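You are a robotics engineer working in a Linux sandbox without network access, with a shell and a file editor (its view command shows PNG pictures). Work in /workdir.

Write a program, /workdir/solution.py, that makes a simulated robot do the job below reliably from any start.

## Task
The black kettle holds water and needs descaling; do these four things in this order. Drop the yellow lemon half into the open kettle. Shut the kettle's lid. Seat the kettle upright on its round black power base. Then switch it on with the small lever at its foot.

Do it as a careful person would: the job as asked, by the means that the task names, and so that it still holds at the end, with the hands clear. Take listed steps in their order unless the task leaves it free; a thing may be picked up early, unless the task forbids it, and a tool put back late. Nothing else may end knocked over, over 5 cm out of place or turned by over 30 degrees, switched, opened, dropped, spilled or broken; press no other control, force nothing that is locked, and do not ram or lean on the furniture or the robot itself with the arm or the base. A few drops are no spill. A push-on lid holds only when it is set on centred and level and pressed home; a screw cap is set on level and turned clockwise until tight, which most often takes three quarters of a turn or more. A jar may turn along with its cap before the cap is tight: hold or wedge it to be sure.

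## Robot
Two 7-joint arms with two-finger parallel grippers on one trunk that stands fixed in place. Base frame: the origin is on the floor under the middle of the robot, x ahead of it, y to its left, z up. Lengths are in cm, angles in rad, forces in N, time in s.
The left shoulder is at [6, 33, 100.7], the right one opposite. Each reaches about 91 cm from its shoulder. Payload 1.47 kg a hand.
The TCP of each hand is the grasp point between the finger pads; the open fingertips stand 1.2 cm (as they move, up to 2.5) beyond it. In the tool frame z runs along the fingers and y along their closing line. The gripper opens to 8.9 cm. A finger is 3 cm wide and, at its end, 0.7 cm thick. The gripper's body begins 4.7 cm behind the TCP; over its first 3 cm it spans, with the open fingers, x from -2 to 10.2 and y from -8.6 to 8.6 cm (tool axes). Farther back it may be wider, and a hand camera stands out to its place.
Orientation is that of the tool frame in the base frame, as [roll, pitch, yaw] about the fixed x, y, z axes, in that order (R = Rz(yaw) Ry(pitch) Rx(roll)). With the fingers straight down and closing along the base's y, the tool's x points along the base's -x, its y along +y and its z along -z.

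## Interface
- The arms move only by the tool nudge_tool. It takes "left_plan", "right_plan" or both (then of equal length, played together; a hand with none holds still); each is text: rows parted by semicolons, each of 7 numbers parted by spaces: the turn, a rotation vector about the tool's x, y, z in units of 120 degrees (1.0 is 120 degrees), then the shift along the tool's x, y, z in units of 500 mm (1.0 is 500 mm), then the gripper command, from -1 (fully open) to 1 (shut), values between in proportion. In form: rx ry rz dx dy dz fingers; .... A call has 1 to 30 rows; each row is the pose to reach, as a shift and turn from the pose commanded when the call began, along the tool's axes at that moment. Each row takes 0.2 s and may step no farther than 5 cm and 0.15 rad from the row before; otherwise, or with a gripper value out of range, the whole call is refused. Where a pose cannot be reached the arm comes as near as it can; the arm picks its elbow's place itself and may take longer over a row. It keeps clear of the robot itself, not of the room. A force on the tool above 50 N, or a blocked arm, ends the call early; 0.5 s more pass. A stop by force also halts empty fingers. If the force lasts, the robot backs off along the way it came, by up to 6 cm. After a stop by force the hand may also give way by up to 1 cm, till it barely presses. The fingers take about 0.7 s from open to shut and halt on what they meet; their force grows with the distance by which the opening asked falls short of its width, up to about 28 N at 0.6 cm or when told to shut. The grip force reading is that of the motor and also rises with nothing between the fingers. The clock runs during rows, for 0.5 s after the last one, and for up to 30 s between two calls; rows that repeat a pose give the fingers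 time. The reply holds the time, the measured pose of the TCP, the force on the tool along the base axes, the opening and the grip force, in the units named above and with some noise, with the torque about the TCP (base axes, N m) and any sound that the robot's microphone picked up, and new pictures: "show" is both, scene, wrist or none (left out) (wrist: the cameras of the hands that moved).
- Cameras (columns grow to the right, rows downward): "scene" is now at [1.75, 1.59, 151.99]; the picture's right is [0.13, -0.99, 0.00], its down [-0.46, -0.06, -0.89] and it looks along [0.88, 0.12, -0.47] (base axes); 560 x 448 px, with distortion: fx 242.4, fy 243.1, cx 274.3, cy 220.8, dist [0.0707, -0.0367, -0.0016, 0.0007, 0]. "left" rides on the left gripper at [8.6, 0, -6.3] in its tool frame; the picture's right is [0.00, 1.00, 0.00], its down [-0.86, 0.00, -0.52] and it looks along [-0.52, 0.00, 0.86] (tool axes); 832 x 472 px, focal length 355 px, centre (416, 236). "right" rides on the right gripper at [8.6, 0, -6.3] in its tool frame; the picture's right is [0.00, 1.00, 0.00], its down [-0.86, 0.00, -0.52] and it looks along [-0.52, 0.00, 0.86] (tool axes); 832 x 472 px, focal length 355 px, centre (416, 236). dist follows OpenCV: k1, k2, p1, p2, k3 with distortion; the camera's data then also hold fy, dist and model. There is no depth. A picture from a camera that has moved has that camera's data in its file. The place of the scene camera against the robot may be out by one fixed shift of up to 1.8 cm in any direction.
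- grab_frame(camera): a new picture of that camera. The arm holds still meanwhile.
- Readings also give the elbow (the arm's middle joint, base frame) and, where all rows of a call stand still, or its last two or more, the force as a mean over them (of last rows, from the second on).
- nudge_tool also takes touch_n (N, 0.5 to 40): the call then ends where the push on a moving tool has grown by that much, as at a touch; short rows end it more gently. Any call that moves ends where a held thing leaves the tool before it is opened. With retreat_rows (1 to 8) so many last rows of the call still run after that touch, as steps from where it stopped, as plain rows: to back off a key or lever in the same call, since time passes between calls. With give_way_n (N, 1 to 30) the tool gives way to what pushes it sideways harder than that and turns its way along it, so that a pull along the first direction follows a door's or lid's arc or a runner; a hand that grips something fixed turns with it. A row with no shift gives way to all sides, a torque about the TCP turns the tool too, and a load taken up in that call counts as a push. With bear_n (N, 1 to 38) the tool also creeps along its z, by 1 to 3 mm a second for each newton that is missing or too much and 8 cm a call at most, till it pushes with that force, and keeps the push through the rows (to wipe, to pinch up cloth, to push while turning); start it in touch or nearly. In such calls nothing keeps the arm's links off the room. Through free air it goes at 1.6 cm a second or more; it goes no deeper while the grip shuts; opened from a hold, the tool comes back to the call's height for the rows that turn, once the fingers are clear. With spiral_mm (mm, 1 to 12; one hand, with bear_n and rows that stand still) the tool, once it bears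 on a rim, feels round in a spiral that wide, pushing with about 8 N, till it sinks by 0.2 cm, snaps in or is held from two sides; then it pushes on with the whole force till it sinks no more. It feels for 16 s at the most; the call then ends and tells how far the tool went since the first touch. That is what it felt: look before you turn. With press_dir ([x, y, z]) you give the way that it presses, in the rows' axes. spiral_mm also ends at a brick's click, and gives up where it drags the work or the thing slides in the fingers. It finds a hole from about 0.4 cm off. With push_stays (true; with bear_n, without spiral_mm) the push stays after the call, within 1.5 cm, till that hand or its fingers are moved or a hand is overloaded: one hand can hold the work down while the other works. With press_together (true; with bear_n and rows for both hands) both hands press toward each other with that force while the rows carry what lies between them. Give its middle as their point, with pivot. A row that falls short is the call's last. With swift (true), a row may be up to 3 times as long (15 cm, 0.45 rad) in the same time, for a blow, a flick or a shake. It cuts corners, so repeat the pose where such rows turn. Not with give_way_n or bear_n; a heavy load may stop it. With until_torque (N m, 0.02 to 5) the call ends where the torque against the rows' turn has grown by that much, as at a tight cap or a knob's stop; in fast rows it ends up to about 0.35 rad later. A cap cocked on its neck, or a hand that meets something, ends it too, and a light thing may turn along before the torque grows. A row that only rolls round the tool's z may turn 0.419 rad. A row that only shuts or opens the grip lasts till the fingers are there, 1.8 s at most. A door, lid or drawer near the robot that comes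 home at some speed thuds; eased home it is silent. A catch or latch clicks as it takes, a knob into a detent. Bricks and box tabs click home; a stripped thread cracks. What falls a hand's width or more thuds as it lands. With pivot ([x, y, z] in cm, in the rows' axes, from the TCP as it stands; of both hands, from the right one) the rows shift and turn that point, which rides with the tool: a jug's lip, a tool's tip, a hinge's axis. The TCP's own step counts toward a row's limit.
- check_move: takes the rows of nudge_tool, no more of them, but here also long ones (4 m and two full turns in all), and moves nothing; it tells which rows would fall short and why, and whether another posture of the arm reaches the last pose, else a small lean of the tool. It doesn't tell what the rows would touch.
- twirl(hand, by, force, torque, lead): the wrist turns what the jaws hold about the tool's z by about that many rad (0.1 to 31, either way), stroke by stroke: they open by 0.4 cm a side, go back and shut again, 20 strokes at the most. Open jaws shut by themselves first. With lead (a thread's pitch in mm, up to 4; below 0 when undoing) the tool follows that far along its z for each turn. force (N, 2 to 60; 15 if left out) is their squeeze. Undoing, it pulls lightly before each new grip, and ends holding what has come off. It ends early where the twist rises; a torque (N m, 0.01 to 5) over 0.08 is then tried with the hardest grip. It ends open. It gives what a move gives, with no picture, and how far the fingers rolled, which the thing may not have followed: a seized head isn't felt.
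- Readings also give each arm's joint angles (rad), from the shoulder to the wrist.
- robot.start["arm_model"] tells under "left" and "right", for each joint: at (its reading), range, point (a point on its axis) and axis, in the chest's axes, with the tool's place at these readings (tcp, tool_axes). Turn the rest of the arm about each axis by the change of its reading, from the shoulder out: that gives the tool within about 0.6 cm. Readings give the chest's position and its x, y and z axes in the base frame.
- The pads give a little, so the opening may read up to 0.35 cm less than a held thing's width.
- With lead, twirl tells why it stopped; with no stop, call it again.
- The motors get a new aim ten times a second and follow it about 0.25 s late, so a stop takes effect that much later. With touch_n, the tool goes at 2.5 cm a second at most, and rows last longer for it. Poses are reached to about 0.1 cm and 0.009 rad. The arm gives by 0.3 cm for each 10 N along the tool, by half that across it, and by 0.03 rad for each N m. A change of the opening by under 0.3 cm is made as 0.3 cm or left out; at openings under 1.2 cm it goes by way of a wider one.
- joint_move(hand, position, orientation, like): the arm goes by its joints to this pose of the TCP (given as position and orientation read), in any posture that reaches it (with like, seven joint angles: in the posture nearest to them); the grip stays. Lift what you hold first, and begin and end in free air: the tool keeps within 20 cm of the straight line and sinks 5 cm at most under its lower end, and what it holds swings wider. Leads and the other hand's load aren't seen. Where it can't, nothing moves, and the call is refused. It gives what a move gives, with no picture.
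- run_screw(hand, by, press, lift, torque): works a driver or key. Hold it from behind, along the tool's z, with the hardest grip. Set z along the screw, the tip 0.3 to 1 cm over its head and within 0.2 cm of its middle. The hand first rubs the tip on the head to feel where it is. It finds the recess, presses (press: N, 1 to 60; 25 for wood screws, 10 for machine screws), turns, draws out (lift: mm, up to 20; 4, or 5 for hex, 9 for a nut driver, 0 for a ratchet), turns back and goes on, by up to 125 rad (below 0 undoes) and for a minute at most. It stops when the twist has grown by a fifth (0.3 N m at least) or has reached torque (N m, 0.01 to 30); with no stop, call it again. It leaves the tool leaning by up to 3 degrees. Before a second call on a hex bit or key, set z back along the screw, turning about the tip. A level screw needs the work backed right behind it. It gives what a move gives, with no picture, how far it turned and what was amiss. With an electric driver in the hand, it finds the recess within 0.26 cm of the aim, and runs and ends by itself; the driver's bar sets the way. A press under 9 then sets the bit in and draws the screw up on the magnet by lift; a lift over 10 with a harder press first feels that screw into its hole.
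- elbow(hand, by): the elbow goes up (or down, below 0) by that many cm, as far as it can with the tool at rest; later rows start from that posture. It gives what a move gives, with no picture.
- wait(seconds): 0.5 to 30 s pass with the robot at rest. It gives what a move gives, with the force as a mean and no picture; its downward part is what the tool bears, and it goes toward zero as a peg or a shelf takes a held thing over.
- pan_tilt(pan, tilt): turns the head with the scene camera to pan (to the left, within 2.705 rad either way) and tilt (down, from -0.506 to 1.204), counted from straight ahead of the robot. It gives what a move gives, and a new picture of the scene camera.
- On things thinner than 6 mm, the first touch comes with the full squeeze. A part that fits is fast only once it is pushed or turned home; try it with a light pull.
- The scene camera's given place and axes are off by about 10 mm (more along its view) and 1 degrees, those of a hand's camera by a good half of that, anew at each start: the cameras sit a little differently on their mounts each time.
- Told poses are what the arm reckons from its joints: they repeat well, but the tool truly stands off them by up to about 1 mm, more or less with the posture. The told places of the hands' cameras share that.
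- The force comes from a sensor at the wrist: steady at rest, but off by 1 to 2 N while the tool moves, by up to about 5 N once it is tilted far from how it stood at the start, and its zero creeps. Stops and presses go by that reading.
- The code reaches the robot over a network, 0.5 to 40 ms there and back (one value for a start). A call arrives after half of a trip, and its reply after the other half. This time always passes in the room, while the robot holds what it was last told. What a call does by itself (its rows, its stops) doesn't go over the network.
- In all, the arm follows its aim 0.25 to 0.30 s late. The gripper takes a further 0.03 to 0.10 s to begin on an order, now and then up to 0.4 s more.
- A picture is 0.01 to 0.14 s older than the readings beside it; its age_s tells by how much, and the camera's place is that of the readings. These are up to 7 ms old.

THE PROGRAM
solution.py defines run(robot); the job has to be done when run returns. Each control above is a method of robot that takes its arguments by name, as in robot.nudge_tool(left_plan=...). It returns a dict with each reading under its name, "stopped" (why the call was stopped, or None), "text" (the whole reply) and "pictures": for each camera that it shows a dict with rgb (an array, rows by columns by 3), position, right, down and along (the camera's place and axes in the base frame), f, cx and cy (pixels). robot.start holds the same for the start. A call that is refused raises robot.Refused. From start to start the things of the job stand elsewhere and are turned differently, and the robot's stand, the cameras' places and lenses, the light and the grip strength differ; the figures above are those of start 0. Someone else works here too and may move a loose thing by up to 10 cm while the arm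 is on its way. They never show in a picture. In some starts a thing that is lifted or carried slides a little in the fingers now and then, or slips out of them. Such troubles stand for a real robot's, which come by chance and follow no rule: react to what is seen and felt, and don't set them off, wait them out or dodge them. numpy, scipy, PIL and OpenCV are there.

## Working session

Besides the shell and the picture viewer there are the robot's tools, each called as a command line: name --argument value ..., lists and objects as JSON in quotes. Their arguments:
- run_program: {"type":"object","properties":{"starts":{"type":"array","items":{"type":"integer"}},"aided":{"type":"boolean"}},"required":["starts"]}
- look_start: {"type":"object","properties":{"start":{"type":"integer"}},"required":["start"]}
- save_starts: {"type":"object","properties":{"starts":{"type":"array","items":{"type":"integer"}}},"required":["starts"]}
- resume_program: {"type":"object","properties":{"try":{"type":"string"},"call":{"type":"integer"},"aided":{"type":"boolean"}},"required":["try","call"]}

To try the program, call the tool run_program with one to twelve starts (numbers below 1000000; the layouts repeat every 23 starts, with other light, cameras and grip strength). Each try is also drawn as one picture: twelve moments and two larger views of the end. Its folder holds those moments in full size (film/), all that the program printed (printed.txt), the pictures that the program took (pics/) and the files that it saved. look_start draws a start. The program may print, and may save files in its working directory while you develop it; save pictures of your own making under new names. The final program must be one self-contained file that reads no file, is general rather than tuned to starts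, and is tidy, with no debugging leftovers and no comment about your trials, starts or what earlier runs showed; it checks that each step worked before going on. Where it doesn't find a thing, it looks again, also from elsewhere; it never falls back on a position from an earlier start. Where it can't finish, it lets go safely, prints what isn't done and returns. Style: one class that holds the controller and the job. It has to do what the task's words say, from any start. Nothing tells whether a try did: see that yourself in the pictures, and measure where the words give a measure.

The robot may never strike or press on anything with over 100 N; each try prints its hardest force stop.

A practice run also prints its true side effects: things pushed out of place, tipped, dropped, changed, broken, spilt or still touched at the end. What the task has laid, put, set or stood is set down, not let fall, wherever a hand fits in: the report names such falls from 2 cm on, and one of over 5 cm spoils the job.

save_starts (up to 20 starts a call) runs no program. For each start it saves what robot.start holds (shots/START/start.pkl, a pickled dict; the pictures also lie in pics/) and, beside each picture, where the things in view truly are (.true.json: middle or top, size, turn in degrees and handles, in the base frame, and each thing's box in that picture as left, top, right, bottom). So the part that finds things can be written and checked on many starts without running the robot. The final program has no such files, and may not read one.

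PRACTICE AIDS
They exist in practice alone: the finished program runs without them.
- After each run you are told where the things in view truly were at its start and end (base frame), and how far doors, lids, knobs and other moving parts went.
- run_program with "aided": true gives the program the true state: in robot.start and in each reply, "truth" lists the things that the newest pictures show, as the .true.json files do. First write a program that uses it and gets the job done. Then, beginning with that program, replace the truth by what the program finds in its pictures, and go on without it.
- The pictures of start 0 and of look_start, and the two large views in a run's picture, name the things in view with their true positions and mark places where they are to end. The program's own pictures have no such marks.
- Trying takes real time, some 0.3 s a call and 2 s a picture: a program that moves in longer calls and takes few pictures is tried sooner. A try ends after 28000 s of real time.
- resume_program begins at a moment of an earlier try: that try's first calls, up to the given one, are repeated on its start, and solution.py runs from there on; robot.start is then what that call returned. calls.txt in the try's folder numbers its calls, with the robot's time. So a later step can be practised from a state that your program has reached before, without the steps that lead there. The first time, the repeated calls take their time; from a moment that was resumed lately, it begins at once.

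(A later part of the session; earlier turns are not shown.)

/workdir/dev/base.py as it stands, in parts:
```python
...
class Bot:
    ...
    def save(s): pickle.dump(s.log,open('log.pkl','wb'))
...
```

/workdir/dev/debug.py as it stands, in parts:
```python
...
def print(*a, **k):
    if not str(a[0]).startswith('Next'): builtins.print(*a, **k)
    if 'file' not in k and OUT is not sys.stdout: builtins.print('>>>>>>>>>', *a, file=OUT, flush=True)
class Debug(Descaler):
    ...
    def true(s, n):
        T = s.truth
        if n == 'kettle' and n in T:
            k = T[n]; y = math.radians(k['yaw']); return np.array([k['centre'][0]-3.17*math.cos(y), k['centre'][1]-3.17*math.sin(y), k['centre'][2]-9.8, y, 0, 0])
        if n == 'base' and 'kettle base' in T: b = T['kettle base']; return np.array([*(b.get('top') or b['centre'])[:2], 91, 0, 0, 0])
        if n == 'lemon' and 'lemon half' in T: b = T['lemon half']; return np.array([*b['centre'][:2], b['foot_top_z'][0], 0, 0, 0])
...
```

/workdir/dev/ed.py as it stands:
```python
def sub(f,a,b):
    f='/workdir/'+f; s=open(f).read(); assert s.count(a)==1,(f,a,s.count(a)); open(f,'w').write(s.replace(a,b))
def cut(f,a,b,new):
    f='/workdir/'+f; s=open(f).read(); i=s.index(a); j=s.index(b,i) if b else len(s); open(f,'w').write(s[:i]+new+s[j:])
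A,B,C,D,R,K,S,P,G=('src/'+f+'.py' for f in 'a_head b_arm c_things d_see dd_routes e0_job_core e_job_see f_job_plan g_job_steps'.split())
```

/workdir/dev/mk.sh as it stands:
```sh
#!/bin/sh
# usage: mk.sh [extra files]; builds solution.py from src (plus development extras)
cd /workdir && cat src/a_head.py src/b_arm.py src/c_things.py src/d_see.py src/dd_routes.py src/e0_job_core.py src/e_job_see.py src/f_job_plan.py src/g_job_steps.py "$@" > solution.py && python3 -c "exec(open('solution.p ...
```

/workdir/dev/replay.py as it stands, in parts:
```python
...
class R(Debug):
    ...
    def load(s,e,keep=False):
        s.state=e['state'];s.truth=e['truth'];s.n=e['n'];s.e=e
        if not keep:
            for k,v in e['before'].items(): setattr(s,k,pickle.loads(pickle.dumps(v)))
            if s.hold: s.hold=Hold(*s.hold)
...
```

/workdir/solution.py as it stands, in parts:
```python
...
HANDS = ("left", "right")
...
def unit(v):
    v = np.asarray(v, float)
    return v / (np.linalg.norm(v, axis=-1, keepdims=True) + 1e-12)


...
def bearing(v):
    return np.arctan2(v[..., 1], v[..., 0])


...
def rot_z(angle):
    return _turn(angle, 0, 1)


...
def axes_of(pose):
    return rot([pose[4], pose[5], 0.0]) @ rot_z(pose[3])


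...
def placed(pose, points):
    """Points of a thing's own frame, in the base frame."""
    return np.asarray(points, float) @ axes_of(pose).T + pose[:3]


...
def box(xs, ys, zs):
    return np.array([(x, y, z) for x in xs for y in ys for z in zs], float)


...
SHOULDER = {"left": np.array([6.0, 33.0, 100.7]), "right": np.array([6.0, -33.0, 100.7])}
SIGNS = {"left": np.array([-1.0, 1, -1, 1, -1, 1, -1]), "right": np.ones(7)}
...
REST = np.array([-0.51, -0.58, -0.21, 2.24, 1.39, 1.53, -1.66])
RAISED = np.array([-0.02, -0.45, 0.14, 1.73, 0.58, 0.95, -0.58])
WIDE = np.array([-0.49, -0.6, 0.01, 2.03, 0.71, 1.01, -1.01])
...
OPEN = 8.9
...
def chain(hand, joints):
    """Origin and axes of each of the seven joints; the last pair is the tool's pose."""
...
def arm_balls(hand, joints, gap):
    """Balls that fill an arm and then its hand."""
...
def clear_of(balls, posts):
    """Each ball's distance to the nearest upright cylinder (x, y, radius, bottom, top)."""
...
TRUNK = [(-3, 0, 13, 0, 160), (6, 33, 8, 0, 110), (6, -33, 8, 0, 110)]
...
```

```bash
cd /workdir; ls shots; cat dev/scenes.py; cat dev/t_plan.py; cat dev/regress.py; cat dev/park.py | head -60; ls runs/036_start15 runs/036_start15/pics | head -20
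```

```text
0
1
10
11
12
13
14
15
16
17
18
19
2
20
21
22
3
38
4
41
42
44
5
6
61
67
7
8
84
9
90
import sys;sys.argv=sys.argv[:1]
exec(open('/workdir/dev/t_see.py').read())
S={}
for s in range(12):
    L=pickle.load(open(f'/workdir/runs/011_start{s}/log.pkl','rb'));P=truth_poses(pickle.load(open(f'/workdir/runs/011_start{s}/truth.pkl','rb')))
    t=T();V=[t.v(e) for e in L[3:6]]
    for i,h in((1,'left'),(2,'right')): t.st=L[3+i][2];t.calibrate(h,V[i])
    for n in('kettle','base','lemon','counter'): t.find(n,V)
    print(t.support,end=' ')
    P['counter']=t.poses['counter'];S[s]=P;print(s,P['counter'][[0,1,3]],L[0][2]['left_joint angles'],L[0][2]['right_joint angles'])
pickle.dump(S,open('/workdir/dev/scenes.pkl','wb'))
exec(open('/workdir/dev/lib.py').read())
exec('class Pl:\n'+open('/workdir/src/f_job_plan.py').read())
S=pickle.load(open('/workdir/dev/scenes.pkl','rb'))
def new(s):
    t=Pl();t.poses={k:v.copy() for k,v in S[s].items()};t.lid='open';t.random=np.random.default_rng(0);return t
if __name__=='__main__':
  for s in map(int,sys.argv[1:]):
    t=new(s);t0=time.time();o=f'{s:2d} '
    for n,b in(('take',take_route),('drop',drop_route),('lid',lid_route)):
        o+=n+' '+' '.join('%5.1f'%t.plan(b,h).cost for h in HANDS)+' | '
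    del t.poses['lemon']
    for it in range(4):
        t.lid='shut';p=t.seating_plan();t.lid='open';o+='seat %s %.1f '%(p.hand[0],p.cost)
        if p.cost<100:
            g=p.builder(t.poses,p.hand,p.draw).path[-1];o+='side %d yaw %.0f '%(p.draw[0,0]>.5,np.degrees(wrap(g[1][0])))
            t.poses['kettle']=np.r_[g[0][0],g[1][0],0,0];t.lid='shut';p=t.best_plan(lever_route);o+='lever %s %.1f'%(p.hand[0],p.cost);break
        ps=[t.best_plan(partial(shift_route,h)) for h in(handle_hold,rim_hold)];p=min(ps,key=lambda p:p.cost)
        o+='\n      shift (%.1f %.1f) now %.1f '%(ps[0].cost,ps[1].cost,awkwardness(t.poses,t.poses['kettle'][:3],t.poses['kettle'][3]))
        if p.cost>=100:break
        g=p.builder(t.poses,p.hand,p.draw).path[-1];t.poses['kettle']=np.r_[g[0][0],g[1][0],0,0];o+=p.hand[0]+' -> '+str(t.poses['kettle'][[0,1,3]]*[1,1,57.3])+' '
    print(o,'%.0fs'%(time.time()-t0),flush=True)
# chain replay of logged looks; usage: regress.py tag [patchfile] [runs...]
import os,sys; os.environ['OMP_NUM_THREADS']='1'
exec(open('/workdir/dev/replay.py').read())
cv2.setNumThreads(1)
tag=sys.argv[1]; rest=sys.argv[2:]
for f in [a for a in rest if a.endswith('.py')]: exec(open(f).read())
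runs=[a for a in rest if not a.endswith('.py')] or sorted(os.path.basename(p) for p in glob.glob('/workdir/runs/019*')+glob.glob('/workdir/runs/015*'))
def one(run):
    L=logs(run); s=R(); rows=[]; lines=[]
    calls=pickle.load(open(f'/workdir/runs/{run}/calls.pkl','rb'))
    s.say=lambda *a: lines.append(f'{s.n} '+' '.join(map(str,a)))
    prev=None
    for e in L:
        b=e['before']
        s.load(e,keep=True); s.lid=b['lid']
        if 'lemon' not in b['poses']: s.poses.pop('lemon',None)
        if b['hold'] and not s.hold:
            h=b['hold'][0]
            g=[c for c in calls if prev['n']<c[0]<=e['n'] and c[3][h+'_finger_gap']<prev['state'][h+'_finger_gap']-1.4]
            st=s.state; s.state=g[0][3]; s.note_hold(h); s.state=st
        elif s.hold and not b['hold']:
            h=s.hold.hand
            g=[c for c in calls if prev['n']<c[0]<=e['n']]
            k=next((i for i,c in enumerate(g) if c[3][h+'_finger_gap']>prev['state'][h+'_finger_gap']+1),0)
            st=s.state; s.state=g[max(k-1,0)][3]; s.follow_hand(); s.state=st; s.hold=None
        miss=s.look(*e['names']); s.log=[]
        near=min(np.linalg.norm(np.array(s.state[h+'_position'])-s.poses['lemon'][:3]) for h in HANDS) if 'lemon' in s.poses else 99
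        row=dict(run=run,n=e['n'],held=bool(s.hold),names=e['names'],miss=miss,near=near,first=prev is None,apart=s.apart('kettle','base'))
        for n in ('kettle','base','lemon'):
            if n in s.poses and s.true(n) is not None:
                d=s.poses[n]-s.true(n); d[3]=wrap(d[3]); row[n]=d
        rows.append(row); prev=e
    return rows,lines
if __name__=='__main__':
    from multiprocessing import Pool
    t=time.time()
    with Pool(2) as p: out=p.map(one,runs,1)
    open(f'/tmp/reg_{tag}.txt','w').write('\n'.join(r+' '+l for r,(rows,lines) in zip(runs,out) for l in lines))
    rows=[r for rs,_ in out for r in rs]; pickle.dump(rows,open(f'/tmp/reg_{tag}.pkl','wb'))
    def stat(title,sel,n,k=slice(0,2)):
        v=[(np.linalg.norm(np.atleast_1d(r[n][k])),r['run'],r['n']) for r in rows if n in r and sel(r)]
        if not v: return
        a=np.array([x[0] for x in v]); w=sorted(v)[::-1][:4]
        builtins.print(f'{title:16s} n={len(a):3d} med {np.median(a):.2f} p90 {np.percentile(a,90):.2f} | '+' '.join(f'{x[0]:.2f}@{x[1][1:].replace("_start","/")}:{x[2]}' for x in w))
    stat('lemon near',lambda r:r['near']<12,'lemon')
    stat('lemon gate',lambda r:12<=r['near']<24,'lemon')
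    stat('kettle first',lambda r:r['first'],'kettle')
    stat('kettle approach',lambda r:not r['held'] and r['names']==('kettle',),'kettle')
    stat('kettle yaw',lambda r:not r['held'] and r['names']==('kettle',),'kettle',3)
    stat('kettle survey',lambda r:not r['held'] and 'base' in r['names'],'kettle')
    stat('kettle held',lambda r:r['held'],'kettle')
    stat('kettle hover',lambda r:r['held'] and r['apart']<3,'kettle')
    stat('base survey',lambda r:'base' in r['names'],'base')
    stat('base hover',lambda r:r['held'] and r['apart']<3,'base')
    for r in rows:
        if 'kettle' in r and 'base' in r: r['rel']=r['kettle']-r['base']
    stat('rel hover',lambda r:r['held'] and r['apart']<3,'rel')
    stat('rel seated',lambda r:not r['held'] and 'base' in r['names'] and r['apart']<3,'rel')
    builtins.print('missed',[(r['run'],r['n'],r['miss']) for r in rows if r['miss']],'time %.0f'%(time.time()-t))
exec(open('dev/base.py').read())
for h,cam,tg in (('left',(38,42,138),(68,10,98)),('left',(38,40,140),(68,8,98)),('right',(36,-34,140),(68,6,98)),('right',(38,-32,140),(68,8,98))):
    d=np.array(tg,float)-cam;az=np.arctan2(d[1],d[0]);el=-np.arcsin(unit(d)[2]);R=tool(az,el-.5435);p=np.array(cam)-R@[8.6,0,-6.3]
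    Q=ik(h,p,R,73);E,W=fk(h,Q)[2:];print(h,p,az,el)
    for q,e,w in zip(Q,E,W):
        if e[2]>118 and abs(q[2])<1.7 and abs(q[0])<2.2 and q[5]>0:print('  ',q,e,w)
runs/036_start15:
calls.txt
film
film.png
pics
printed.txt
solution.py

runs/036_start15/pics:
000_left.json
000_left.png
000_right.json
000_right.png
000_scene.json
000_scene.png
012_scene.json
012_scene.png
013_scene.json
013_scene.png
014_left.json
```

```bash
cd /workdir; python3 - <<'E'
import pickle,glob,json,numpy as np,os
np.set_printoptions(precision=2,suppress=True,linewidth=200)
for s in sorted(map(int,os.listdir('shots'))):
    st=pickle.load(open(f'shots/{s}/start.pkl','rb'))
    if s==0: print(st.keys())
    T={}
    for f in glob.glob(f'shots/{s}/pics/*.true.json'):
        j=json.load(open(f))
        for t in (j if isinstance(j,list) else j.get('things',j)): T[t['name']]=t
    g=lambda n:np.array((T[n].get('centre') or T[n].get('top'))[:2]) if n in T else None
    print(s,st['head pan, tilt'],'L',np.array(st['left_position']),'R',np.array(st['right_position']),'k',g('kettle'),'b',g('kettle base'),'l',g('lemon half'),'sp',g('sponge'))
E
python3 - <<'E'
from PIL import Image
ims=[Image.open(f'/workdir/shots/{s}/pics/000_scene.png').resize((420,336)) for s in (12,13,14,15,16,17,18,19,20,21,22,38)]
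W=Image.new('RGB',(1680,1008))
for i,m in enumerate(ims): W.paste(m,(420*(i%4),336*(i//4)))
W.save('/tmp/o.png')
E
```

```text
dict_keys(['stopped', 'text', 'clock', 'left_position', 'left_orientation', 'left_ft_force', 'left_moment', 'left_finger_gap', 'left_finger_force', 'left_joint angles', 'left_elbow', 'right_position', 'right_orientation', 'right_ft_force', 'right_moment', 'right_finger_gap', 'right_finger_force', 'right_joint angles', 'right_elbow', 'chest position', 'chest axes', 'head pan, tilt', 'pictures', 'arm_model'])
0 [0.133, 0.483] L [ 28.79  14.03 129.68] R [ 28.94 -13.74 131.79] k [ 72.2 -10.4] b [84.7  5.9] l [60.2 29.9] sp None
1 [0.194, 0.826] L [ 25.4   19.6  129.69] R [ 31.58  -5.5  129.65] k [49.2 14.5] b [ 79.3 -13. ] l [88.7 30.8] sp None
2 [0.271, 0.653] L [ 28.16  15.29 129.67] R [ 30.68  -9.27 129.67] k [58.5  7.2] b [79.2 -0.8] l [57.4 25.4] sp None
3 [-0.072, 0.555] L [ 28.12  15.31 131.93] R [ 29.89 -11.53 129.67] k [60.7  3.6] b [87.7 13.5] l [57.  22.1] sp None
4 [-0.246, 0.604] L [ 29.6   12.23 129.64] R [ 28.99 -13.7  129.7 ] k [ 64.  -13.4] b [94.5 19.7] l [73.2  9.8] sp None
5 [-0.068, 0.742] L [ 28.35  52.09 129.68] R [ 29.25 -13.13 129.69] k [ 57.7 -12.1] b [84.7  0.9] l [71.3 42.4] sp None
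6 [0.054, 0.641] L [ 27.72  16.16 132.42] R [ 30.04 -11.09 129.67] k [52.8  8.5] b [ 73.3 -16.6] l [58.8 35.2] sp None
7 [0.082, 0.447] L [ 30.39  49.43 129.65] R [ 28.28 -15.02 129.68] k [ 80.9 -17.7] b [70.1  5.5] l [79.1 23.7] sp None
8 [-0.01, 0.648] L [ 30.4   10.04 129.75] R [ 30.28 -10.48 129.67] k [60.4 -1.6] b [ 89.6 -16.5] l [69.3 29.3] sp None
9 [-0.124, 0.759] L [ 31.59   5.3  129.66] R [ 28.23 -15.11 132.14] k [ 78.9 -19.3] b [86.2  9. ] l [56.9 17.2] sp None
10 [0.077, 0.611] L [ 27.24  16.85 131.82] R [ 30.99  -8.38 129.61] k [64.5  8.5] b [ 90.2 -20.8] l [93.7 21.4] sp None
11 [-0.199, 0.635] L [ 30.19  10.78 132.82] R [ 29.18 -13.25 129.65] k [ 59.3 -10.3] b None l [69.4  8.3] sp None
12 [-0.016, 0.656] L [ 26.74  17.78 129.63] R [ 31.01  -8.15 129.75] k [65.2  4.6] b [93.7 20.4] l [63.3 26.9] sp None
13 [0.003, 0.675] L [ 31.3    6.83 129.65] R [ 25.78 -19.14 133.09] k [ 65.3 -15.8] b [91.5 -8.2] l [62.6  6. ] sp None
14 [-0.119, 0.592] L [ 29.41  12.73 129.69] R [ 28.98 -13.75 129.66] k [69.2 -9. ] b [84.5 17.4] l [66.3 10.2] sp None
15 [-0.609, 0.717] L [ 32.06  -1.36 129.75] R [ 22.1  -32.32 131.85] k [ 42.5 -64.3] b [ 75.8 -65.2] l [ 39.6 -33.2] sp None
16 [-0.038, 0.63] L [ 28.32  14.96 129.69] R [ 30.45 -10.01 129.7 ] k [56.8  5.8] b [90.2  9. ] l [52.1 26.3] sp None
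17 [-0.197, 0.632] L [ 30.08  11.11 129.64] R [ 27.81 -15.94 129.7 ] k [ 63.6 -18.1] b [80.1 14.7] l [57.6 19.3] sp None
18 [0.066, 0.576] L [ 30.55   9.63 129.66] R [ 27.36 -16.67 129.67] k [ 85.9 -18. ] b [88.9 14.3] l [51.3 25.2] sp None
19 [-0.019, 0.691] L [ 23.55  56.58 129.67] R [ 31.17  -7.22 129.67] k [49.9 14. ] b [ 69.6 -18.9] l [73.1 27.6] sp None
20 [0.04, 0.641] L [ 28.64  14.37 129.68] R [ 30.1  -11.02 129.65] k [58.5  7.2] b [91.1 -4.1] l [80.  21.4] sp None
21 [0.438, 0.71] L [ 15.24  60.91 129.7 ] R [ 32.71 -33.   122.94] k [53.8 32. ] b [64.8 76.1] l [42.2 80.5] sp [15.4 69.2]
22 [0.038, 0.775] L [ 29.98  11.41 129.7 ] R [ 28.01 -15.5  129.66] k [ 64.  -15.7] b [93.1 13.8] l [76.4 12.7] sp None
38 [-0.925, 0.527] L [ 31.99  -1.39 129.67] R [ 25.18 -29.97 129.65] k [ 42.5 -64.3] b [ 75.8 -65.2] l [ 39.6 -33.2] sp None
41 [0.161, 0.777] L [ 30.05  11.03 129.66] R [ 28.46 -14.66 129.74] k [ 85.9 -18. ] b [88.9 14.3] l [51.3 25.2] sp None
42 [0.073, 0.819] L [ 26.09  18.67 129.68] R [ 31.32  -6.69 129.63] k [49.9 14. ] b [ 69.6 -18.9] l [73.1 27.6] sp None
44 [0.693, 0.717] L [ 26.99  28.39 129.67] R [ 31.97   1.33 129.66] k [53.8 32. ] b [64.8 76.1] l [42.2 80.5] sp None
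61 [-0.925, 0.726] L [ 32.71  32.98 129.7 ] R [ 25.36 -29.86 129.67] k [ 42.5 -64.3] b [ 75.8 -65.2] l [ 39.6 -33.2] sp None
67 [0.475, 0.531] L [ 18.14  26.45 135.13] R [ 32.7  -33.   122.96] k [53.8 32. ] b [64.8 76.1] l [42.2 80.5] sp None
84 [-1.093, 0.761] L [ 31.95  -1.46 129.67] R [ 19.93 -25.07 132.2 ] k [ 42.5 -64.3] b [ 75.8 -65.2] l [ 39.6 -33.2] sp None
90 [0.545, 0.703] L [ 21.51  32.72 129.69] R [ 32.69 -33.03 122.95] k [53.8 32. ] b [64.8 76.1] l [42.2 80.5] sp None
```

View /tmp/o.png

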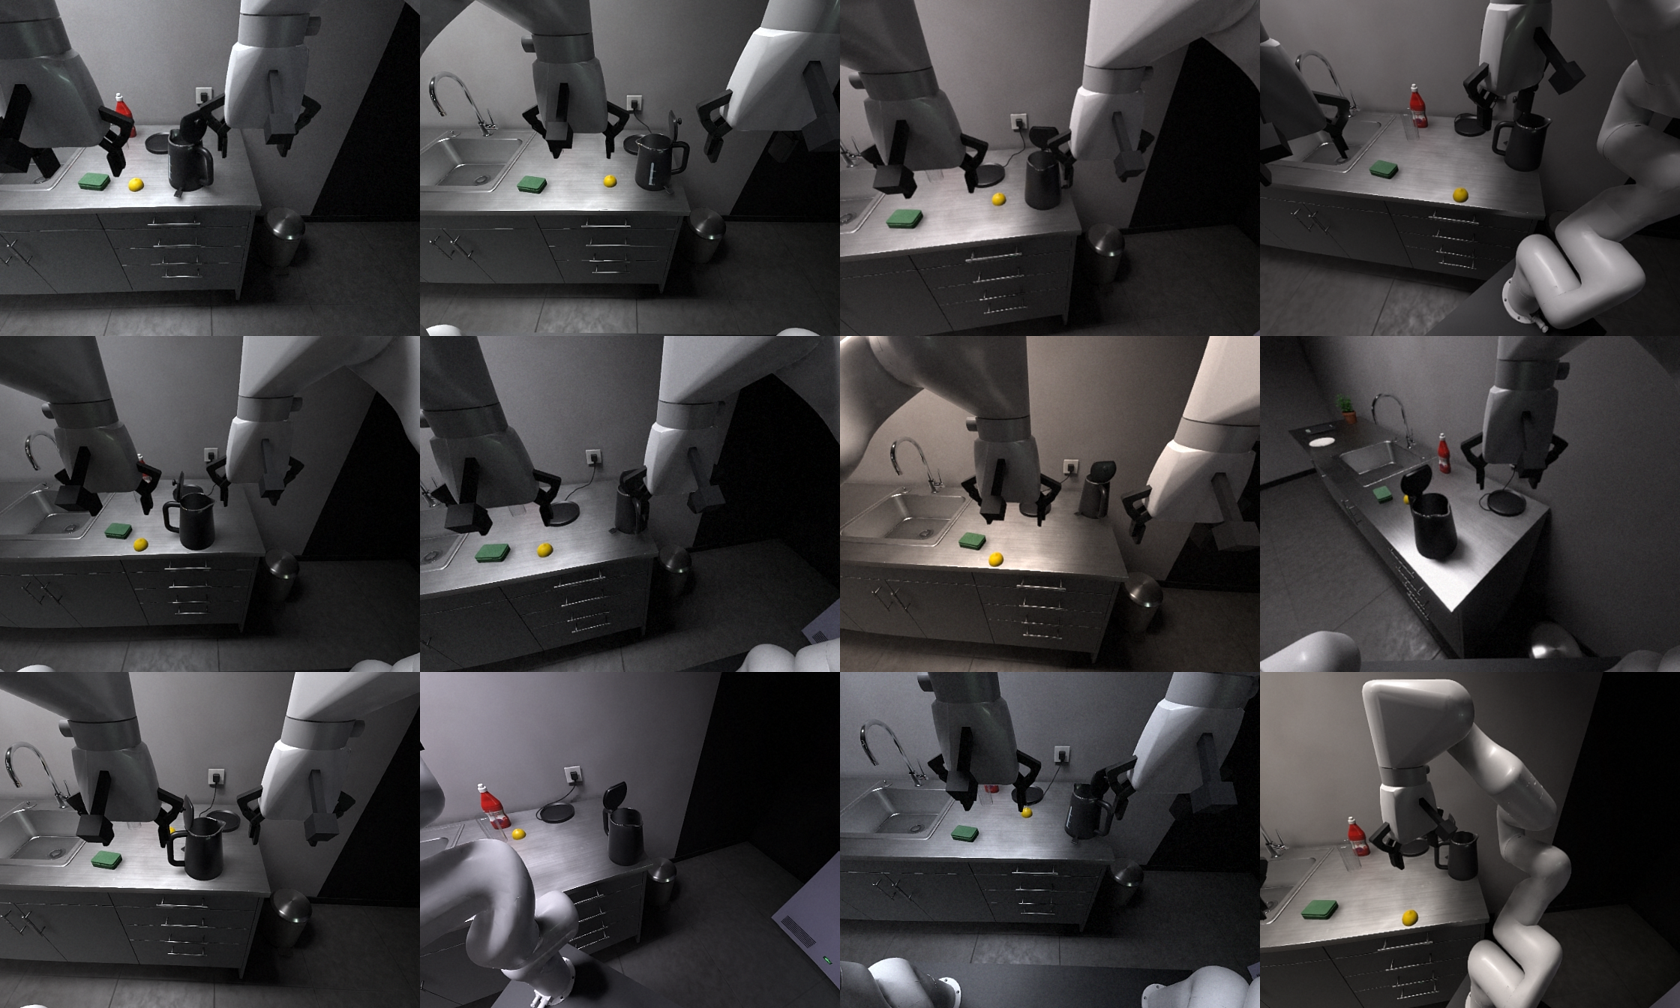

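```bash
cd /workdir; cat dev/lib.py; cat > dev/q24.py <<'E'
exec(open('/workdir/solution.py').read())
import pickle
np.set_printoptions(precision=1,suppress=True,linewidth=200)
S=pickle.load(open('dev/scenes.pkl','rb'))
for s in S: print(s,S[s]['counter'][[0,1,3]]*[1,1,57.3],'focus',placed(S[s]['counter'],[24,27,0])[:2], *[(n[0],((S[s][n][:3]-S[s]['counter'][:3])@axes_of(S[s]['counter']))[:2]) for n in ('kettle','base','lemon')])
for n,p in (('REST',REST),('RAISED',RAISED),('WIDE',WIDE)):
    o,a=chain('right',p); b=arm_balls('right',p,OPEN); print(n,'elbow',o[2],'wrist',o[4],'tcp',o[6],'z',a[6][:,2]*100,'lowest',(b[:,2]-b[:,3]).min(),'cam',o[6]+a[6]@[8.6,0,-6.3],100*a[6]@[-.52,0,.86])
def turned(hand,p,focus,k=1):
    t=bearing(focus-SHOULDER[hand])-bearing(np.array([72,0,0])-SHOULDER[hand]); return p+SIGNS[hand]*k*t*np.eye(7)[0],t
eye=np.array([1.75,0,152.])
for yaw in (-90,-45,-20,0,20,45,90):
    c=np.r_[rot_z(np.radians(yaw))@[48,-25,91],np.radians(yaw),0,0]; f=placed(c,[24,27,0])
    for n,p in (('REST',REST),('RAISED',RAISED),('WIDE',WIDE)):
        o=f'{yaw} {n:6s}'
        for h in HANDS:
            q,t=turned(h,p,f); b=arm_balls(h,q,OPEN)
            up=np.array([np.r_[SHOULDER[h]+(chain(h,q)[0][2]-SHOULDER[h])*u,6.5] for u in (0,.25,.5)])
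            B=np.vstack([b,up])
            def hid(P):
                d=unit(P-eye); r=B[:,:3]-eye; al=d@r.T; return ((np.linalg.norm(r,axis=1)**2-al**2<B[:,3]**2)&(al>0)).any(1)
            G=placed(c,box(np.arange(8,56,4),np.arange(6,56,4),[0,10,20]))
            o+=f' | {h[0]} turn {t:.2f} hides {hid(G).mean():.2f} sponge,bottle {hid(placed(c,[[11.8,63,2],[50,60,8]])).astype(int)} trunk {clear_of(b,TRUNK[:1]).min():.0f} tcp {chain(h,q)[0][6]}'
        print(o)
E
python3 dev/q24.py
```

```text
for f in ('a_head','b_arm','c_things','d_see','dd_routes'): exec(open(f'/workdir/src/{f}.py').read())
import time,pickle,json,glob,sys
np.set_printoptions(precision=2,suppress=True,linewidth=170)
def sv(f,im): cv2.imwrite(f,im[...,::-1])
def robot_mask(view,mount,st):
    m=np.zeros(view['rgb'].shape[:2],np.float32)
    a=np.linspace(0,6.283,12)[:,None]
    for h in HANDS:
        for b in arm_balls(h,np.array(st[h+'_joint angles']),st[h+'_finger_gap']):
            d=b[:3]-view['position']
            if d@view['axes'][:,2]<b[3]+1: continue
            u=unit(np.cross(d,view['axes'][:,1]));v=unit(np.cross(d,u))
            paint(m,project(view,mount,b[:3]+(b[3]*1.1+.4)*(np.cos(a)*u+np.sin(a)*v)))
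    return m
def truth_poses(T):
    P={}
    k=T['kettle'];y=math.radians(k['yaw']);l=T['kettle lid'];y=math.atan2(l['axis'][0],-l['axis'][1])+np.pi if abs(wrap(math.atan2(l['axis'][0],-l['axis'][1])-y))>1 else math.atan2(l['axis'][0],-l['axis'][1])
    y0=math.radians(k['yaw']);y=y0+wrap(y-y0)*.5 if abs(wrap(y-y0))<.03 else y0
    P['kettle']=np.array([k['centre'][0]-3.17*math.cos(y),k['centre'][1]-3.17*math.sin(y),k['foot_top_z'][0],y,0,0])
    if 'kettle base' in T: b=T['kettle base'];P['base']=np.array([*(b.get('top') or b['centre'])[:2],91,0,0,0])
    if 'lemon half' in T: b=T['lemon half'];P['lemon']=np.array([*b['centre'][:2],b['foot_top_z'][0],0,0,0])
    return P
0 [ 48.2 -20.6   0.3] focus [72.1  6.5] ('k', array([27.2, 10.1])) ('b', array([36.6, 26.3])) ('l', array([12.2, 50.4]))
1 [ 23.    5.2 -44.9] focus [59.1  7.4] ('k', array([11. , 28.1])) ('b', array([52.7, 26.8])) ('l', array([28.5, 64.5]))
2 [ 47.6 -20.6   0.2] focus [71.6  6.4] ('k', array([11.2, 31. ])) ('b', array([31.6, 19.7])) ('l', array([ 9.9, 46. ]))
3 [ 48.2 -25.1   0.4] focus [72.   2.1] ('k', array([12.2, 25.5])) ('b', array([39.8, 38.3])) ('l', array([ 9.1, 47.1]))
4 [ 48.4 -25.1   0.1] focus [72.4  1.9] ('k', array([17.7, 14.1])) ('b', array([46.2, 44.8])) ('l', array([24.9, 34.9]))
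5 [ 47.8 -25.1   0.2] focus [71.7  2. ] ('k', array([9.9, 9.7])) ('b', array([37. , 25.8])) ('l', array([23.7, 67.4]))
6 [ 23.1   5.1 -44.9] focus [59.1  7.3] ('k', array([16.2, 21.4])) ('b', array([50.9, 20.1])) ('l', array([ 4. , 46.6]))
7 [ 48.2 -24.9   0.2] focus [72.1  2.2] ('k', array([29.6,  6.7])) ('b', array([22. , 30.3])) ('l', array([31.1, 48.5]))
8 [ 48.4 -29.9   0.1] focus [72.3 -2.9] ('k', array([12.1, 31.5])) ('b', array([41.2, 13.4])) ('l', array([21. , 59.2]))
9 [ 53.4 -29.8   0.2] focus [77.3 -2.8] ('k', array([24.3, 13.4])) ('b', array([32.9, 38.7])) ('l', array([ 3.7, 47. ]))
10 [ 37.2  -2.  -45.1] focus [73.3  0.1] ('k', array([12. , 29.9])) ('b', array([50.8, 24.2])) ('l', array([23.4, 56.5]))
11 [ 52.9 -24.8   0.2] focus [76.8  2.2] ('k', array([ 6.8, 11.4])) ('b', array([28.4, 12.2])) ('l', array([16.6, 33.1]))
REST elbow [ -4.8 -28.2 128. ] wrist [ 21.8 -50.7 132.3] tcp [ 43.6 -37.  129.9] z [65.  75.7 -6.9] lowest 112.85065053124131 cam [ 39.9 -41.3 138.9] [ 53.3  62.6 -57.8]
RAISED elbow [ -2.  -32.1 129.3] wrist [ 28.3 -27.8 146.4] tcp [ 50.7 -17.2 139.2] z [ 70.2  49.3 -51.4] lowest 114.18720073753155 cam [ 50.  -17.8 149.8] [ 38.3  27.2 -88.8]
WIDE elbow [ -4.7 -27.2 127.8] wrist [ 24.4 -42.4 140.3] tcp [ 48.2 -42.5 130.4] z [ 80.1  20.1 -56.4] lowest 112.62080215795281 cam [ 47.6 -41.6 141. ] [ 42.1   4.1 -91.1]
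-90 REST   | l turn -1.15 hides 0.00 sponge,bottle [0 0] trunk 10 tcp [ 25.1   0.4 129.9] | r turn -2.14 hides 0.85 sponge,bottle [1 0] trunk 4 tcp [-17.5 -62.6 129.9]
-90 RAISED | l turn -1.15 hides 0.06 sponge,bottle [1 0] trunk -3 tcp [ 10.1 -14.3 139.2] | r turn -2.14 hides 0.78 sponge,bottle [0 0] trunk 5 tcp [ -4.7 -79.2 139.2]
-90 WIDE   | l turn -1.15 hides 0.00 sponge,bottle [0 0] trunk 13 tcp [ 32.   -1.5 130.4] | r turn -2.14 hides 0.79 sponge,bottle [1 0] trunk 6 tcp [-24.6 -63.5 130.4]
-45 REST   | l turn -0.60 hides 0.00 sponge,bottle [0 0] trunk 15 tcp [ 39.3  15.2 129.9] | r turn -0.81 hides 0.00 sponge,bottle [0 0] trunk 4 tcp [ 29.2 -62.9 129.9]
-45 RAISED | l turn -0.60 hides 0.00 sponge,bottle [0 0] trunk 11 tcp [ 34.2  -5.1 139.2] | r turn -0.81 hides 0.00 sponge,bottle [0 0] trunk 8 tcp [ 48.4 -54.3 139.2]
-45 WIDE   | l turn -0.60 hides 0.00 sponge,bottle [0 0] trunk 15 tcp [ 46.2  17.2 130.4] | r turn -0.81 hides 0.00 sponge,bottle [0 0] trunk 3 tcp [ 28.4 -70.  130.4]
-20 REST   | l turn -0.27 hides 0.00 sponge,bottle [0 0] trunk 12 tcp [ 43.3  26.9 129.9] | r turn -0.30 hides 0.00 sponge,bottle [0 0] trunk 6 tcp [ 40.7 -47.9 129.9]
-20 RAISED | l turn -0.27 hides 0.00 sponge,bottle [0 0] trunk 13 tcp [ 45.    6.  139.2] | r turn -0.30 hides 0.00 sponge,bottle [0 0] trunk 11 tcp [ 53.4 -31.2 139.2]
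-20 WIDE   | l turn -0.27 hides 0.00 sponge,bottle [0 0] trunk 12 tcp [ 49.2  31.  130.4] | r turn -0.30 hides 0.00 sponge,bottle [0 0] trunk 5 tcp [ 43.5 -54.5 130.4]
0 REST   | l turn 0.02 hides 0.00 sponge,bottle [0 0] trunk 8 tcp [ 43.5  37.9 129.9] | r turn 0.02 hides 0.00 sponge,bottle [0 0] trunk 9 tcp [ 43.7 -36.1 129.9]
0 RAISED | l turn 0.02 hides 0.00 sponge,bottle [0 0] trunk 13 tcp [ 51.1  18.3 139.2] | r turn 0.02 hides 0.00 sponge,bottle [0 0] trunk 14 tcp [ 50.3 -16.2 139.2]
0 WIDE   | l turn 0.02 hides 0.00 sponge,bottle [0 0] trunk 8 tcp [ 47.9  43.5 130.4] | r turn 0.02 hides 0.00 sponge,bottle [0 0] trunk 9 tcp [ 48.4 -41.5 130.4]
20 REST   | l turn 0.36 hides 0.00 sponge,bottle [0 0] trunk 6 tcp [ 39.8  49.9 129.9] | r turn 0.31 hides 0.00 sponge,bottle [0 0] trunk 12 tcp [ 43.  -25.3 129.9]
20 RAISED | l turn 0.36 hides 0.00 sponge,bottle [0 0] trunk 11 tcp [ 53.4  33.9 139.2] | r turn 0.31 hides 0.00 sponge,bottle [0 0] trunk 13 tcp [ 43.8  -4.4 139.2]
20 WIDE   | l turn 0.36 hides 0.00 sponge,bottle [0 0] trunk 5 tcp [ 42.2  56.6 130.4] | r turn 0.31 hides 0.00 sponge,bottle [0 0] trunk 12 tcp [ 49.1 -29.2 130.4]
45 REST   | l turn 0.88 hides 0.00 sponge,bottle [1 0] trunk 3 tcp [ 26.8  64.5 129.9] | r turn 0.64 hides 0.00 sponge,bottle [0 0] trunk 16 tcp [ 38.6 -13.9 129.9]
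45 RAISED | l turn 0.88 hides 0.00 sponge,bottle [1 0] trunk 7 tcp [ 46.6  57.5 139.2] | r turn 0.64 hides 0.00 sponge,bottle [0 0] trunk 10 tcp [ 32.6   6.2 139.2]
45 WIDE   | l turn 0.88 hides 0.00 sponge,bottle [1 0] trunk 3 tcp [ 25.5  71.6 130.4] | r turn 0.64 hides 0.00 sponge,bottle [0 0] trunk 15 tcp [ 45.6 -15.6 130.4]
90 REST   | l turn 2.24 hides 0.91 sponge,bottle [0 0] trunk 4 tcp [-20.3  60.1 129.9] | r turn 1.18 hides 0.00 sponge,bottle [0 0] trunk 9 tcp [ 23.9   0.3 129.9]
90 RAISED | l turn 2.24 hides 0.63 sponge,bottle [0 0] trunk 5 tcp [ -9.2  77.9 139.2] | r turn 1.18 hides 0.05 sponge,bottle [0 0] trunk -4 tcp [  8.3  14.4 139.2]
90 WIDE   | l turn 2.24 hides 0.65 sponge,bottle [0 1] trunk 7 tcp [-27.5  60.3 130.4] | r turn 1.18 hides 0.00 sponge,bottle [0 0] trunk 11 tcp [ 30.7   2.5 130.4]
```

```bash
cd /workdir; python3 - <<'E'
exec(open('dev/ed.py').read())
sub(R,'return [10.3, 0, 17.4], aim','return np.array([10.3, 0, 17.4]), aim')
E
dev/mk.sh; python3 dev/t_plan.py 15 21 18 16 14 20 7 19
```

```text
1523 solution.py
15 OK   lemon r 0.2 0.5 lid r 0.8 (105.5) SHIFT(117.6 124.8 18.9 now 23.3)r[8 26 -117] lid r 0.8 (0.7) seat r 0.7 lever r 0.2 16s
21 OK   lemon l 1.0 0.7 lid l 0.7 (2.9) seat l 3.3 lever l 0.4 6s
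18 OK   lemon r 1.2 7.8 lid r 2.2 (inf) SHIFT(inf 6.2 inf now 13.3)r[-19 18 22] lid r 0.6 (0.7) seat l 0.7 lever l 0.4 13s
16 OK   lemon r 1.7 0.5 lid l 0.5 (108.3) SHIFT(2.6 7.9 12.8 now 10.4)r[4 -2 103] lid l 0.6 (0.9) seat l 0.9 lever l 0.4 17s
14 OK   lemon l 0.2 0.8 lid r 2.0 (5.2) seat r 109.7 SHIFT(7.4 inf now 14.2)r[-1 15 -88] seat l 0.9 lever l 0.2 13s
20 OK   lemon l 0.6 3.2 lid l 0.4 (3.0) seat r 3.1 lever l 1.9 7s
7 OK   lemon l 0.4 3.4 lid l inf (inf) SHIFT(inf inf 14.5 now 20.7)r[-20 5 96] lid l 0.6 (0.9) seat r 0.9 lever l 0.2 13s
19 OK   lemon l 0.6 0.7 lid l 0.6 (2.3) seat l 2.1 lever l 0.9 7s
```

```bash
cd /workdir; dev/mk.sh dev/debug.py
```

```text
1594 solution.py
```

run_program --starts '[15,21,18,16,38,44]' --aided true

```text
start 15: the program ran to its end; ended at 274 s after 208 calls; force stops 0; side effects: none; picture: runs/038_start15/film.png
truly, at the start (base frame, cm): lemon half middle [39.6, -33.2, 93.0], turned -78.0 degrees; kettle middle [42.5, -64.3, 100.8], turned 52.0 degrees; kettle lid middle [43.7, -62.6, 116.6], turned to 81.8 degrees (shut 0.0, open 82.0); kettle base top [75.8, -65.2, 92.7], turned -141.0 degrees; kettle switch middle [51.5, -68.4, 93.2], turned to 0.0 degrees (shut 0.0, open 14.0)
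truly, at the end (base frame, cm): kettle middle [73.9, -68.0, 102.4], turned -124.0 degrees; kettle lid middle [75.5, -65.7, 112.5], turned to -0.0 degrees (shut 0.0, open 82.0); kettle switch middle [64.6, -64.6, 93.9], turned to 14.0 degrees (shut 0.0, open 14.0)
truly, parts that move: kettle lid turns from 0 (shut) to 82 (open) degrees: 81.8 at the start, -0 to 81.9 on the way, -0 at the end; kettle switch turns from 0 (shut) to 14 (open) degrees: 0 at the start, 0 to 14 on the way, 14 at the end; top sink unit drawer slides from 0 (shut) to 475 (open) mm: 0 at the start, 0 to 0 on the way, 0 at the end; second sink unit drawer slides from 0 (shut) to 475 (open) mm: 0 at the start, 0 to 0 on the way, 0 at the end
Done.

start 21: the program ran to its end; ended at 229 s after 211 calls; force stops 0; side effects: none; picture: runs/038_start21/film.png
truly, at the start (base frame, cm): lemon half middle [42.2, 80.5, 93.0], turned 140.0 degrees; kettle middle [53.8, 32.0, 100.8], turned 70.0 degrees; kettle lid middle [54.5, 34.1, 116.6], turned to 81.8 degrees (shut 0.0, open 82.0); kettle base top [64.8, 76.1, 92.7], turned -19.0 degrees; kettle switch middle [63.7, 30.9, 93.2], turned to 0.0 degrees (shut 0.0, open 14.0); sponge middle [15.4, 69.2, 92.6]
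truly, at the end (base frame, cm): kettle middle [62.1, 75.1, 102.4], turned -166.0 degrees; kettle lid middle [64.8, 75.7, 112.5], turned to -0.0 degrees (shut 0.0, open 82.0); kettle switch middle [57.4, 83.9, 94.8], turned to 0.0 degrees (shut 0.0, open 14.0); sponge middle [15.4, 69.2, 92.6]; used highball glass middle [35.4, 84.9, 98.5], turned -135.0 degrees
truly, parts that move: kettle lid turns from 0 (shut) to 82 (open) degrees: 81.8 at the start, -0 to 81.8 on the way, -0 at the end; kettle switch turns from 0 (shut) to 14 (open) degrees: 0 at the start, 0 to 0 on the way, 0 at the end; top sink unit drawer slides from 0 (shut) to 475 (open) mm: 0 at the start, 0 to 0 on the way, 0 at the end; second sink unit drawer slides from 0 (shut) to 475 (open) mm: 0 at the start, 0 to 0 on the way, 0 at the end
Setback: the left arm finds no way.
Setback: the left arm finds no way.
Setback: the left arm finds no way.
Setback: the left arm finds no way.
Setback: the left arm finds no way.
Setback: the left arm finds no way.
Setback: the left arm finds no way.
Setback: the left arm finds no way.
Setback: the left arm finds no way.
Setback: the left arm finds no way.
Setback: the left arm finds no way.
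Setback: the left arm finds no way.
Setback: the left arm finds no way.
Setback: the left arm finds no way.
Setback: the left arm finds no way.
Setback: the left arm finds no way.
Setback: the left arm finds no way.
Not done: switch the kettle on

start 18: the program ran to its end; ended at 425 s after 384 calls; force stops 0; side effects: pressed on wash with the arm or base; picture: runs/038_start18/film.png
truly, at the start (base frame, cm): lemon half middle [51.3, 25.2, 93.0], turned -68.0 degrees; kettle middle [85.9, -18.0, 100.8], turned -173.0 degrees; kettle lid middle [83.7, -18.4, 116.6], turned to 81.8 degrees (shut 0.0, open 82.0); kettle base top [88.9, 14.3, 92.7], turned -113.0 degrees; kettle switch middle [82.3, -8.8, 93.2], turned to 0.0 degrees (shut 0.0, open 14.0)
truly, at the end (base frame, cm): kettle middle [86.7, 12.5, 102.4], turned -141.0 degrees; kettle lid middle [88.9, 14.2, 112.5], turned to -0.0 degrees (shut 0.0, open 82.0); kettle switch middle [78.9, 18.5, 93.9], turned to 14.0 degrees (shut 0.0, open 14.0); sponge middle [59.8, 38.0, 92.6]
truly, parts that move: kettle lid turns from 0 (shut) to 82 (open) degrees: 81.8 at the start, -0 to 82 on the way, -0 at the end; kettle switch turns from 0 (shut) to 14 (open) degrees: 0 at the start, 0 to 14 on the way, 14 at the end; top sink unit drawer slides from 0 (shut) to 475 (open) mm: 0 at the start, 0 to 0 on the way, 0 at the end; second sink unit drawer slides from 0 (shut) to 475 (open) mm: 0 at the start, 0 to 0 on the way, 0 at the end
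Setback: the kettle hangs askew in the fingers.
Setback: stopped in row 7 (left hand): the arm was blocked; the commanded pose is now the measured one.
Done.

start 16: the program ran to its end; ended at 274 s after 217 calls; force stops 0; side effects: none; picture: runs/038_start16/film.png
truly, at the start (base frame, cm): lemon half middle [52.1, 26.3, 93.0], turned -174.0 degrees; kettle middle [56.8, 5.8, 100.8], turned 87.0 degrees; kettle lid middle [56.8, 8.0, 116.6], turned to 81.8 degrees (shut 0.0, open 82.0); kettle base top [90.2, 9.0, 92.7], turned 92.0 degrees; kettle switch middle [66.5, 7.7, 93.2], turned to 0.0 degrees (shut 0.0, open 14.0)
truly, at the end (base frame, cm): kettle middle [87.6, 7.5, 102.4], turned -148.0 degrees; kettle lid middle [90.0, 9.0, 112.5], turned to -0.0 degrees (shut 0.0, open 82.0); kettle switch middle [80.6, 14.4, 93.9], turned to 14.0 degrees (shut 0.0, open 14.0); sponge middle [59.8, 38.0, 92.6]
truly, parts that move: kettle lid turns from 0 (shut) to 82 (open) degrees: 81.8 at the start, -0 to 82 on the way, -0 at the end; kettle switch turns from 0 (shut) to 14 (open) degrees: 0 at the start, 0 to 14 on the way, 14 at the end; top sink unit drawer slides from 0 (shut) to 475 (open) mm: 0 at the start, 0 to 0 on the way, 0 at the end; second sink unit drawer slides from 0 (shut) to 475 (open) mm: 0 at the start, 0 to 0 on the way, 0 at the end
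Done.

start 38: the program ran to its end; ended at 350 s after 274 calls; force stops 0; side effects: none; picture: runs/038_start38/film.png
truly, at the start (base frame, cm): lemon half middle [39.6, -33.2, 93.0], turned -78.0 degrees; kettle middle [42.5, -64.3, 100.8], turned 52.0 degrees; kettle lid middle [43.7, -62.6, 116.6], turned to 81.8 degrees (shut 0.0, open 82.0); kettle base top [75.8, -65.2, 92.7], turned -141.0 degrees; kettle switch middle [51.5, -68.4, 93.2], turned to 0.0 degrees (shut 0.0, open 14.0)
truly, at the end (base frame, cm): kettle middle [73.8, -62.8, 102.4], turned 127.0 degrees; kettle lid middle [75.5, -65.1, 112.5], turned to -0.0 degrees (shut 0.0, open 82.0); kettle switch middle [80.0, -55.2, 93.9], turned to 14.0 degrees (shut 0.0, open 14.0)
truly, parts that move: kettle lid turns from 0 (shut) to 82 (open) degrees: 81.8 at the start, -0 to 81.9 on the way, -0 at the end; kettle switch turns from 0 (shut) to 14 (open) degrees: 0 at the start, 0 to 14 on the way, 14 at the end; top sink unit drawer slides from 0 (shut) to 475 (open) mm: 0 at the start, 0 to 0 on the way, 0 at the end; second sink unit drawer slides from 0 (shut) to 475 (open) mm: 0 at the start, 0 to 0 on the way, 0 at the end
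Setback: the kettle hangs askew in the fingers.
Setback: the right arm finds no way.
Setback: no hand finds a route.
Done.

start 44: the program ran to its end; ended at 205 s after 166 calls; force stops 0; side effects: none; picture: runs/038_start44/film.png
truly, at the start (base frame, cm): lemon half middle [42.2, 80.5, 93.0], turned 140.0 degrees; kettle middle [53.8, 32.0, 100.8], turned 70.0 degrees; kettle lid middle [54.5, 34.1, 116.6], turned to 81.8 degrees (shut 0.0, open 82.0); kettle base top [64.8, 76.1, 92.7], turned -19.0 degrees
truly, at the end (base frame, cm): kettle middle [61.6, 74.7, 102.4], turned -157.0 degrees; kettle lid middle [64.2, 75.7, 112.5], turned to -0.0 degrees (shut 0.0, open 82.0); kettle switch middle [55.7, 82.5, 93.9], turned to 14.0 degrees (shut 0.0, open 14.0); sponge middle [15.4, 69.2, 92.6]; used highball glass middle [35.3, 84.9, 98.5], turned -135.0 degrees
truly, parts that move: kettle lid turns from 0 (shut) to 82 (open) degrees: 81.8 at the start, -0 to 81.8 on the way, -0 at the end; kettle switch turns from 0 (shut) to 14 (open) degrees: 0 at the start, 0 to 14 on the way, 14 at the end; top sink unit drawer slides from 0 (shut) to 475 (open) mm: 0 at the start, 0 to 0 on the way, 0 at the end; second sink unit drawer slides from 0 (shut) to 475 (open) mm: 0 at the start, 0 to 0 on the way, 0 at the end; tap spout turns from 0 (shut) to 60 (open) degrees: 0 at the start, 0 to 0 on the way, 0 at the end; tap lever turns from 0 (shut) to 40 (open) degrees: -0 at the start, -0 to -0 on the way, -0 at the end
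Done.
```

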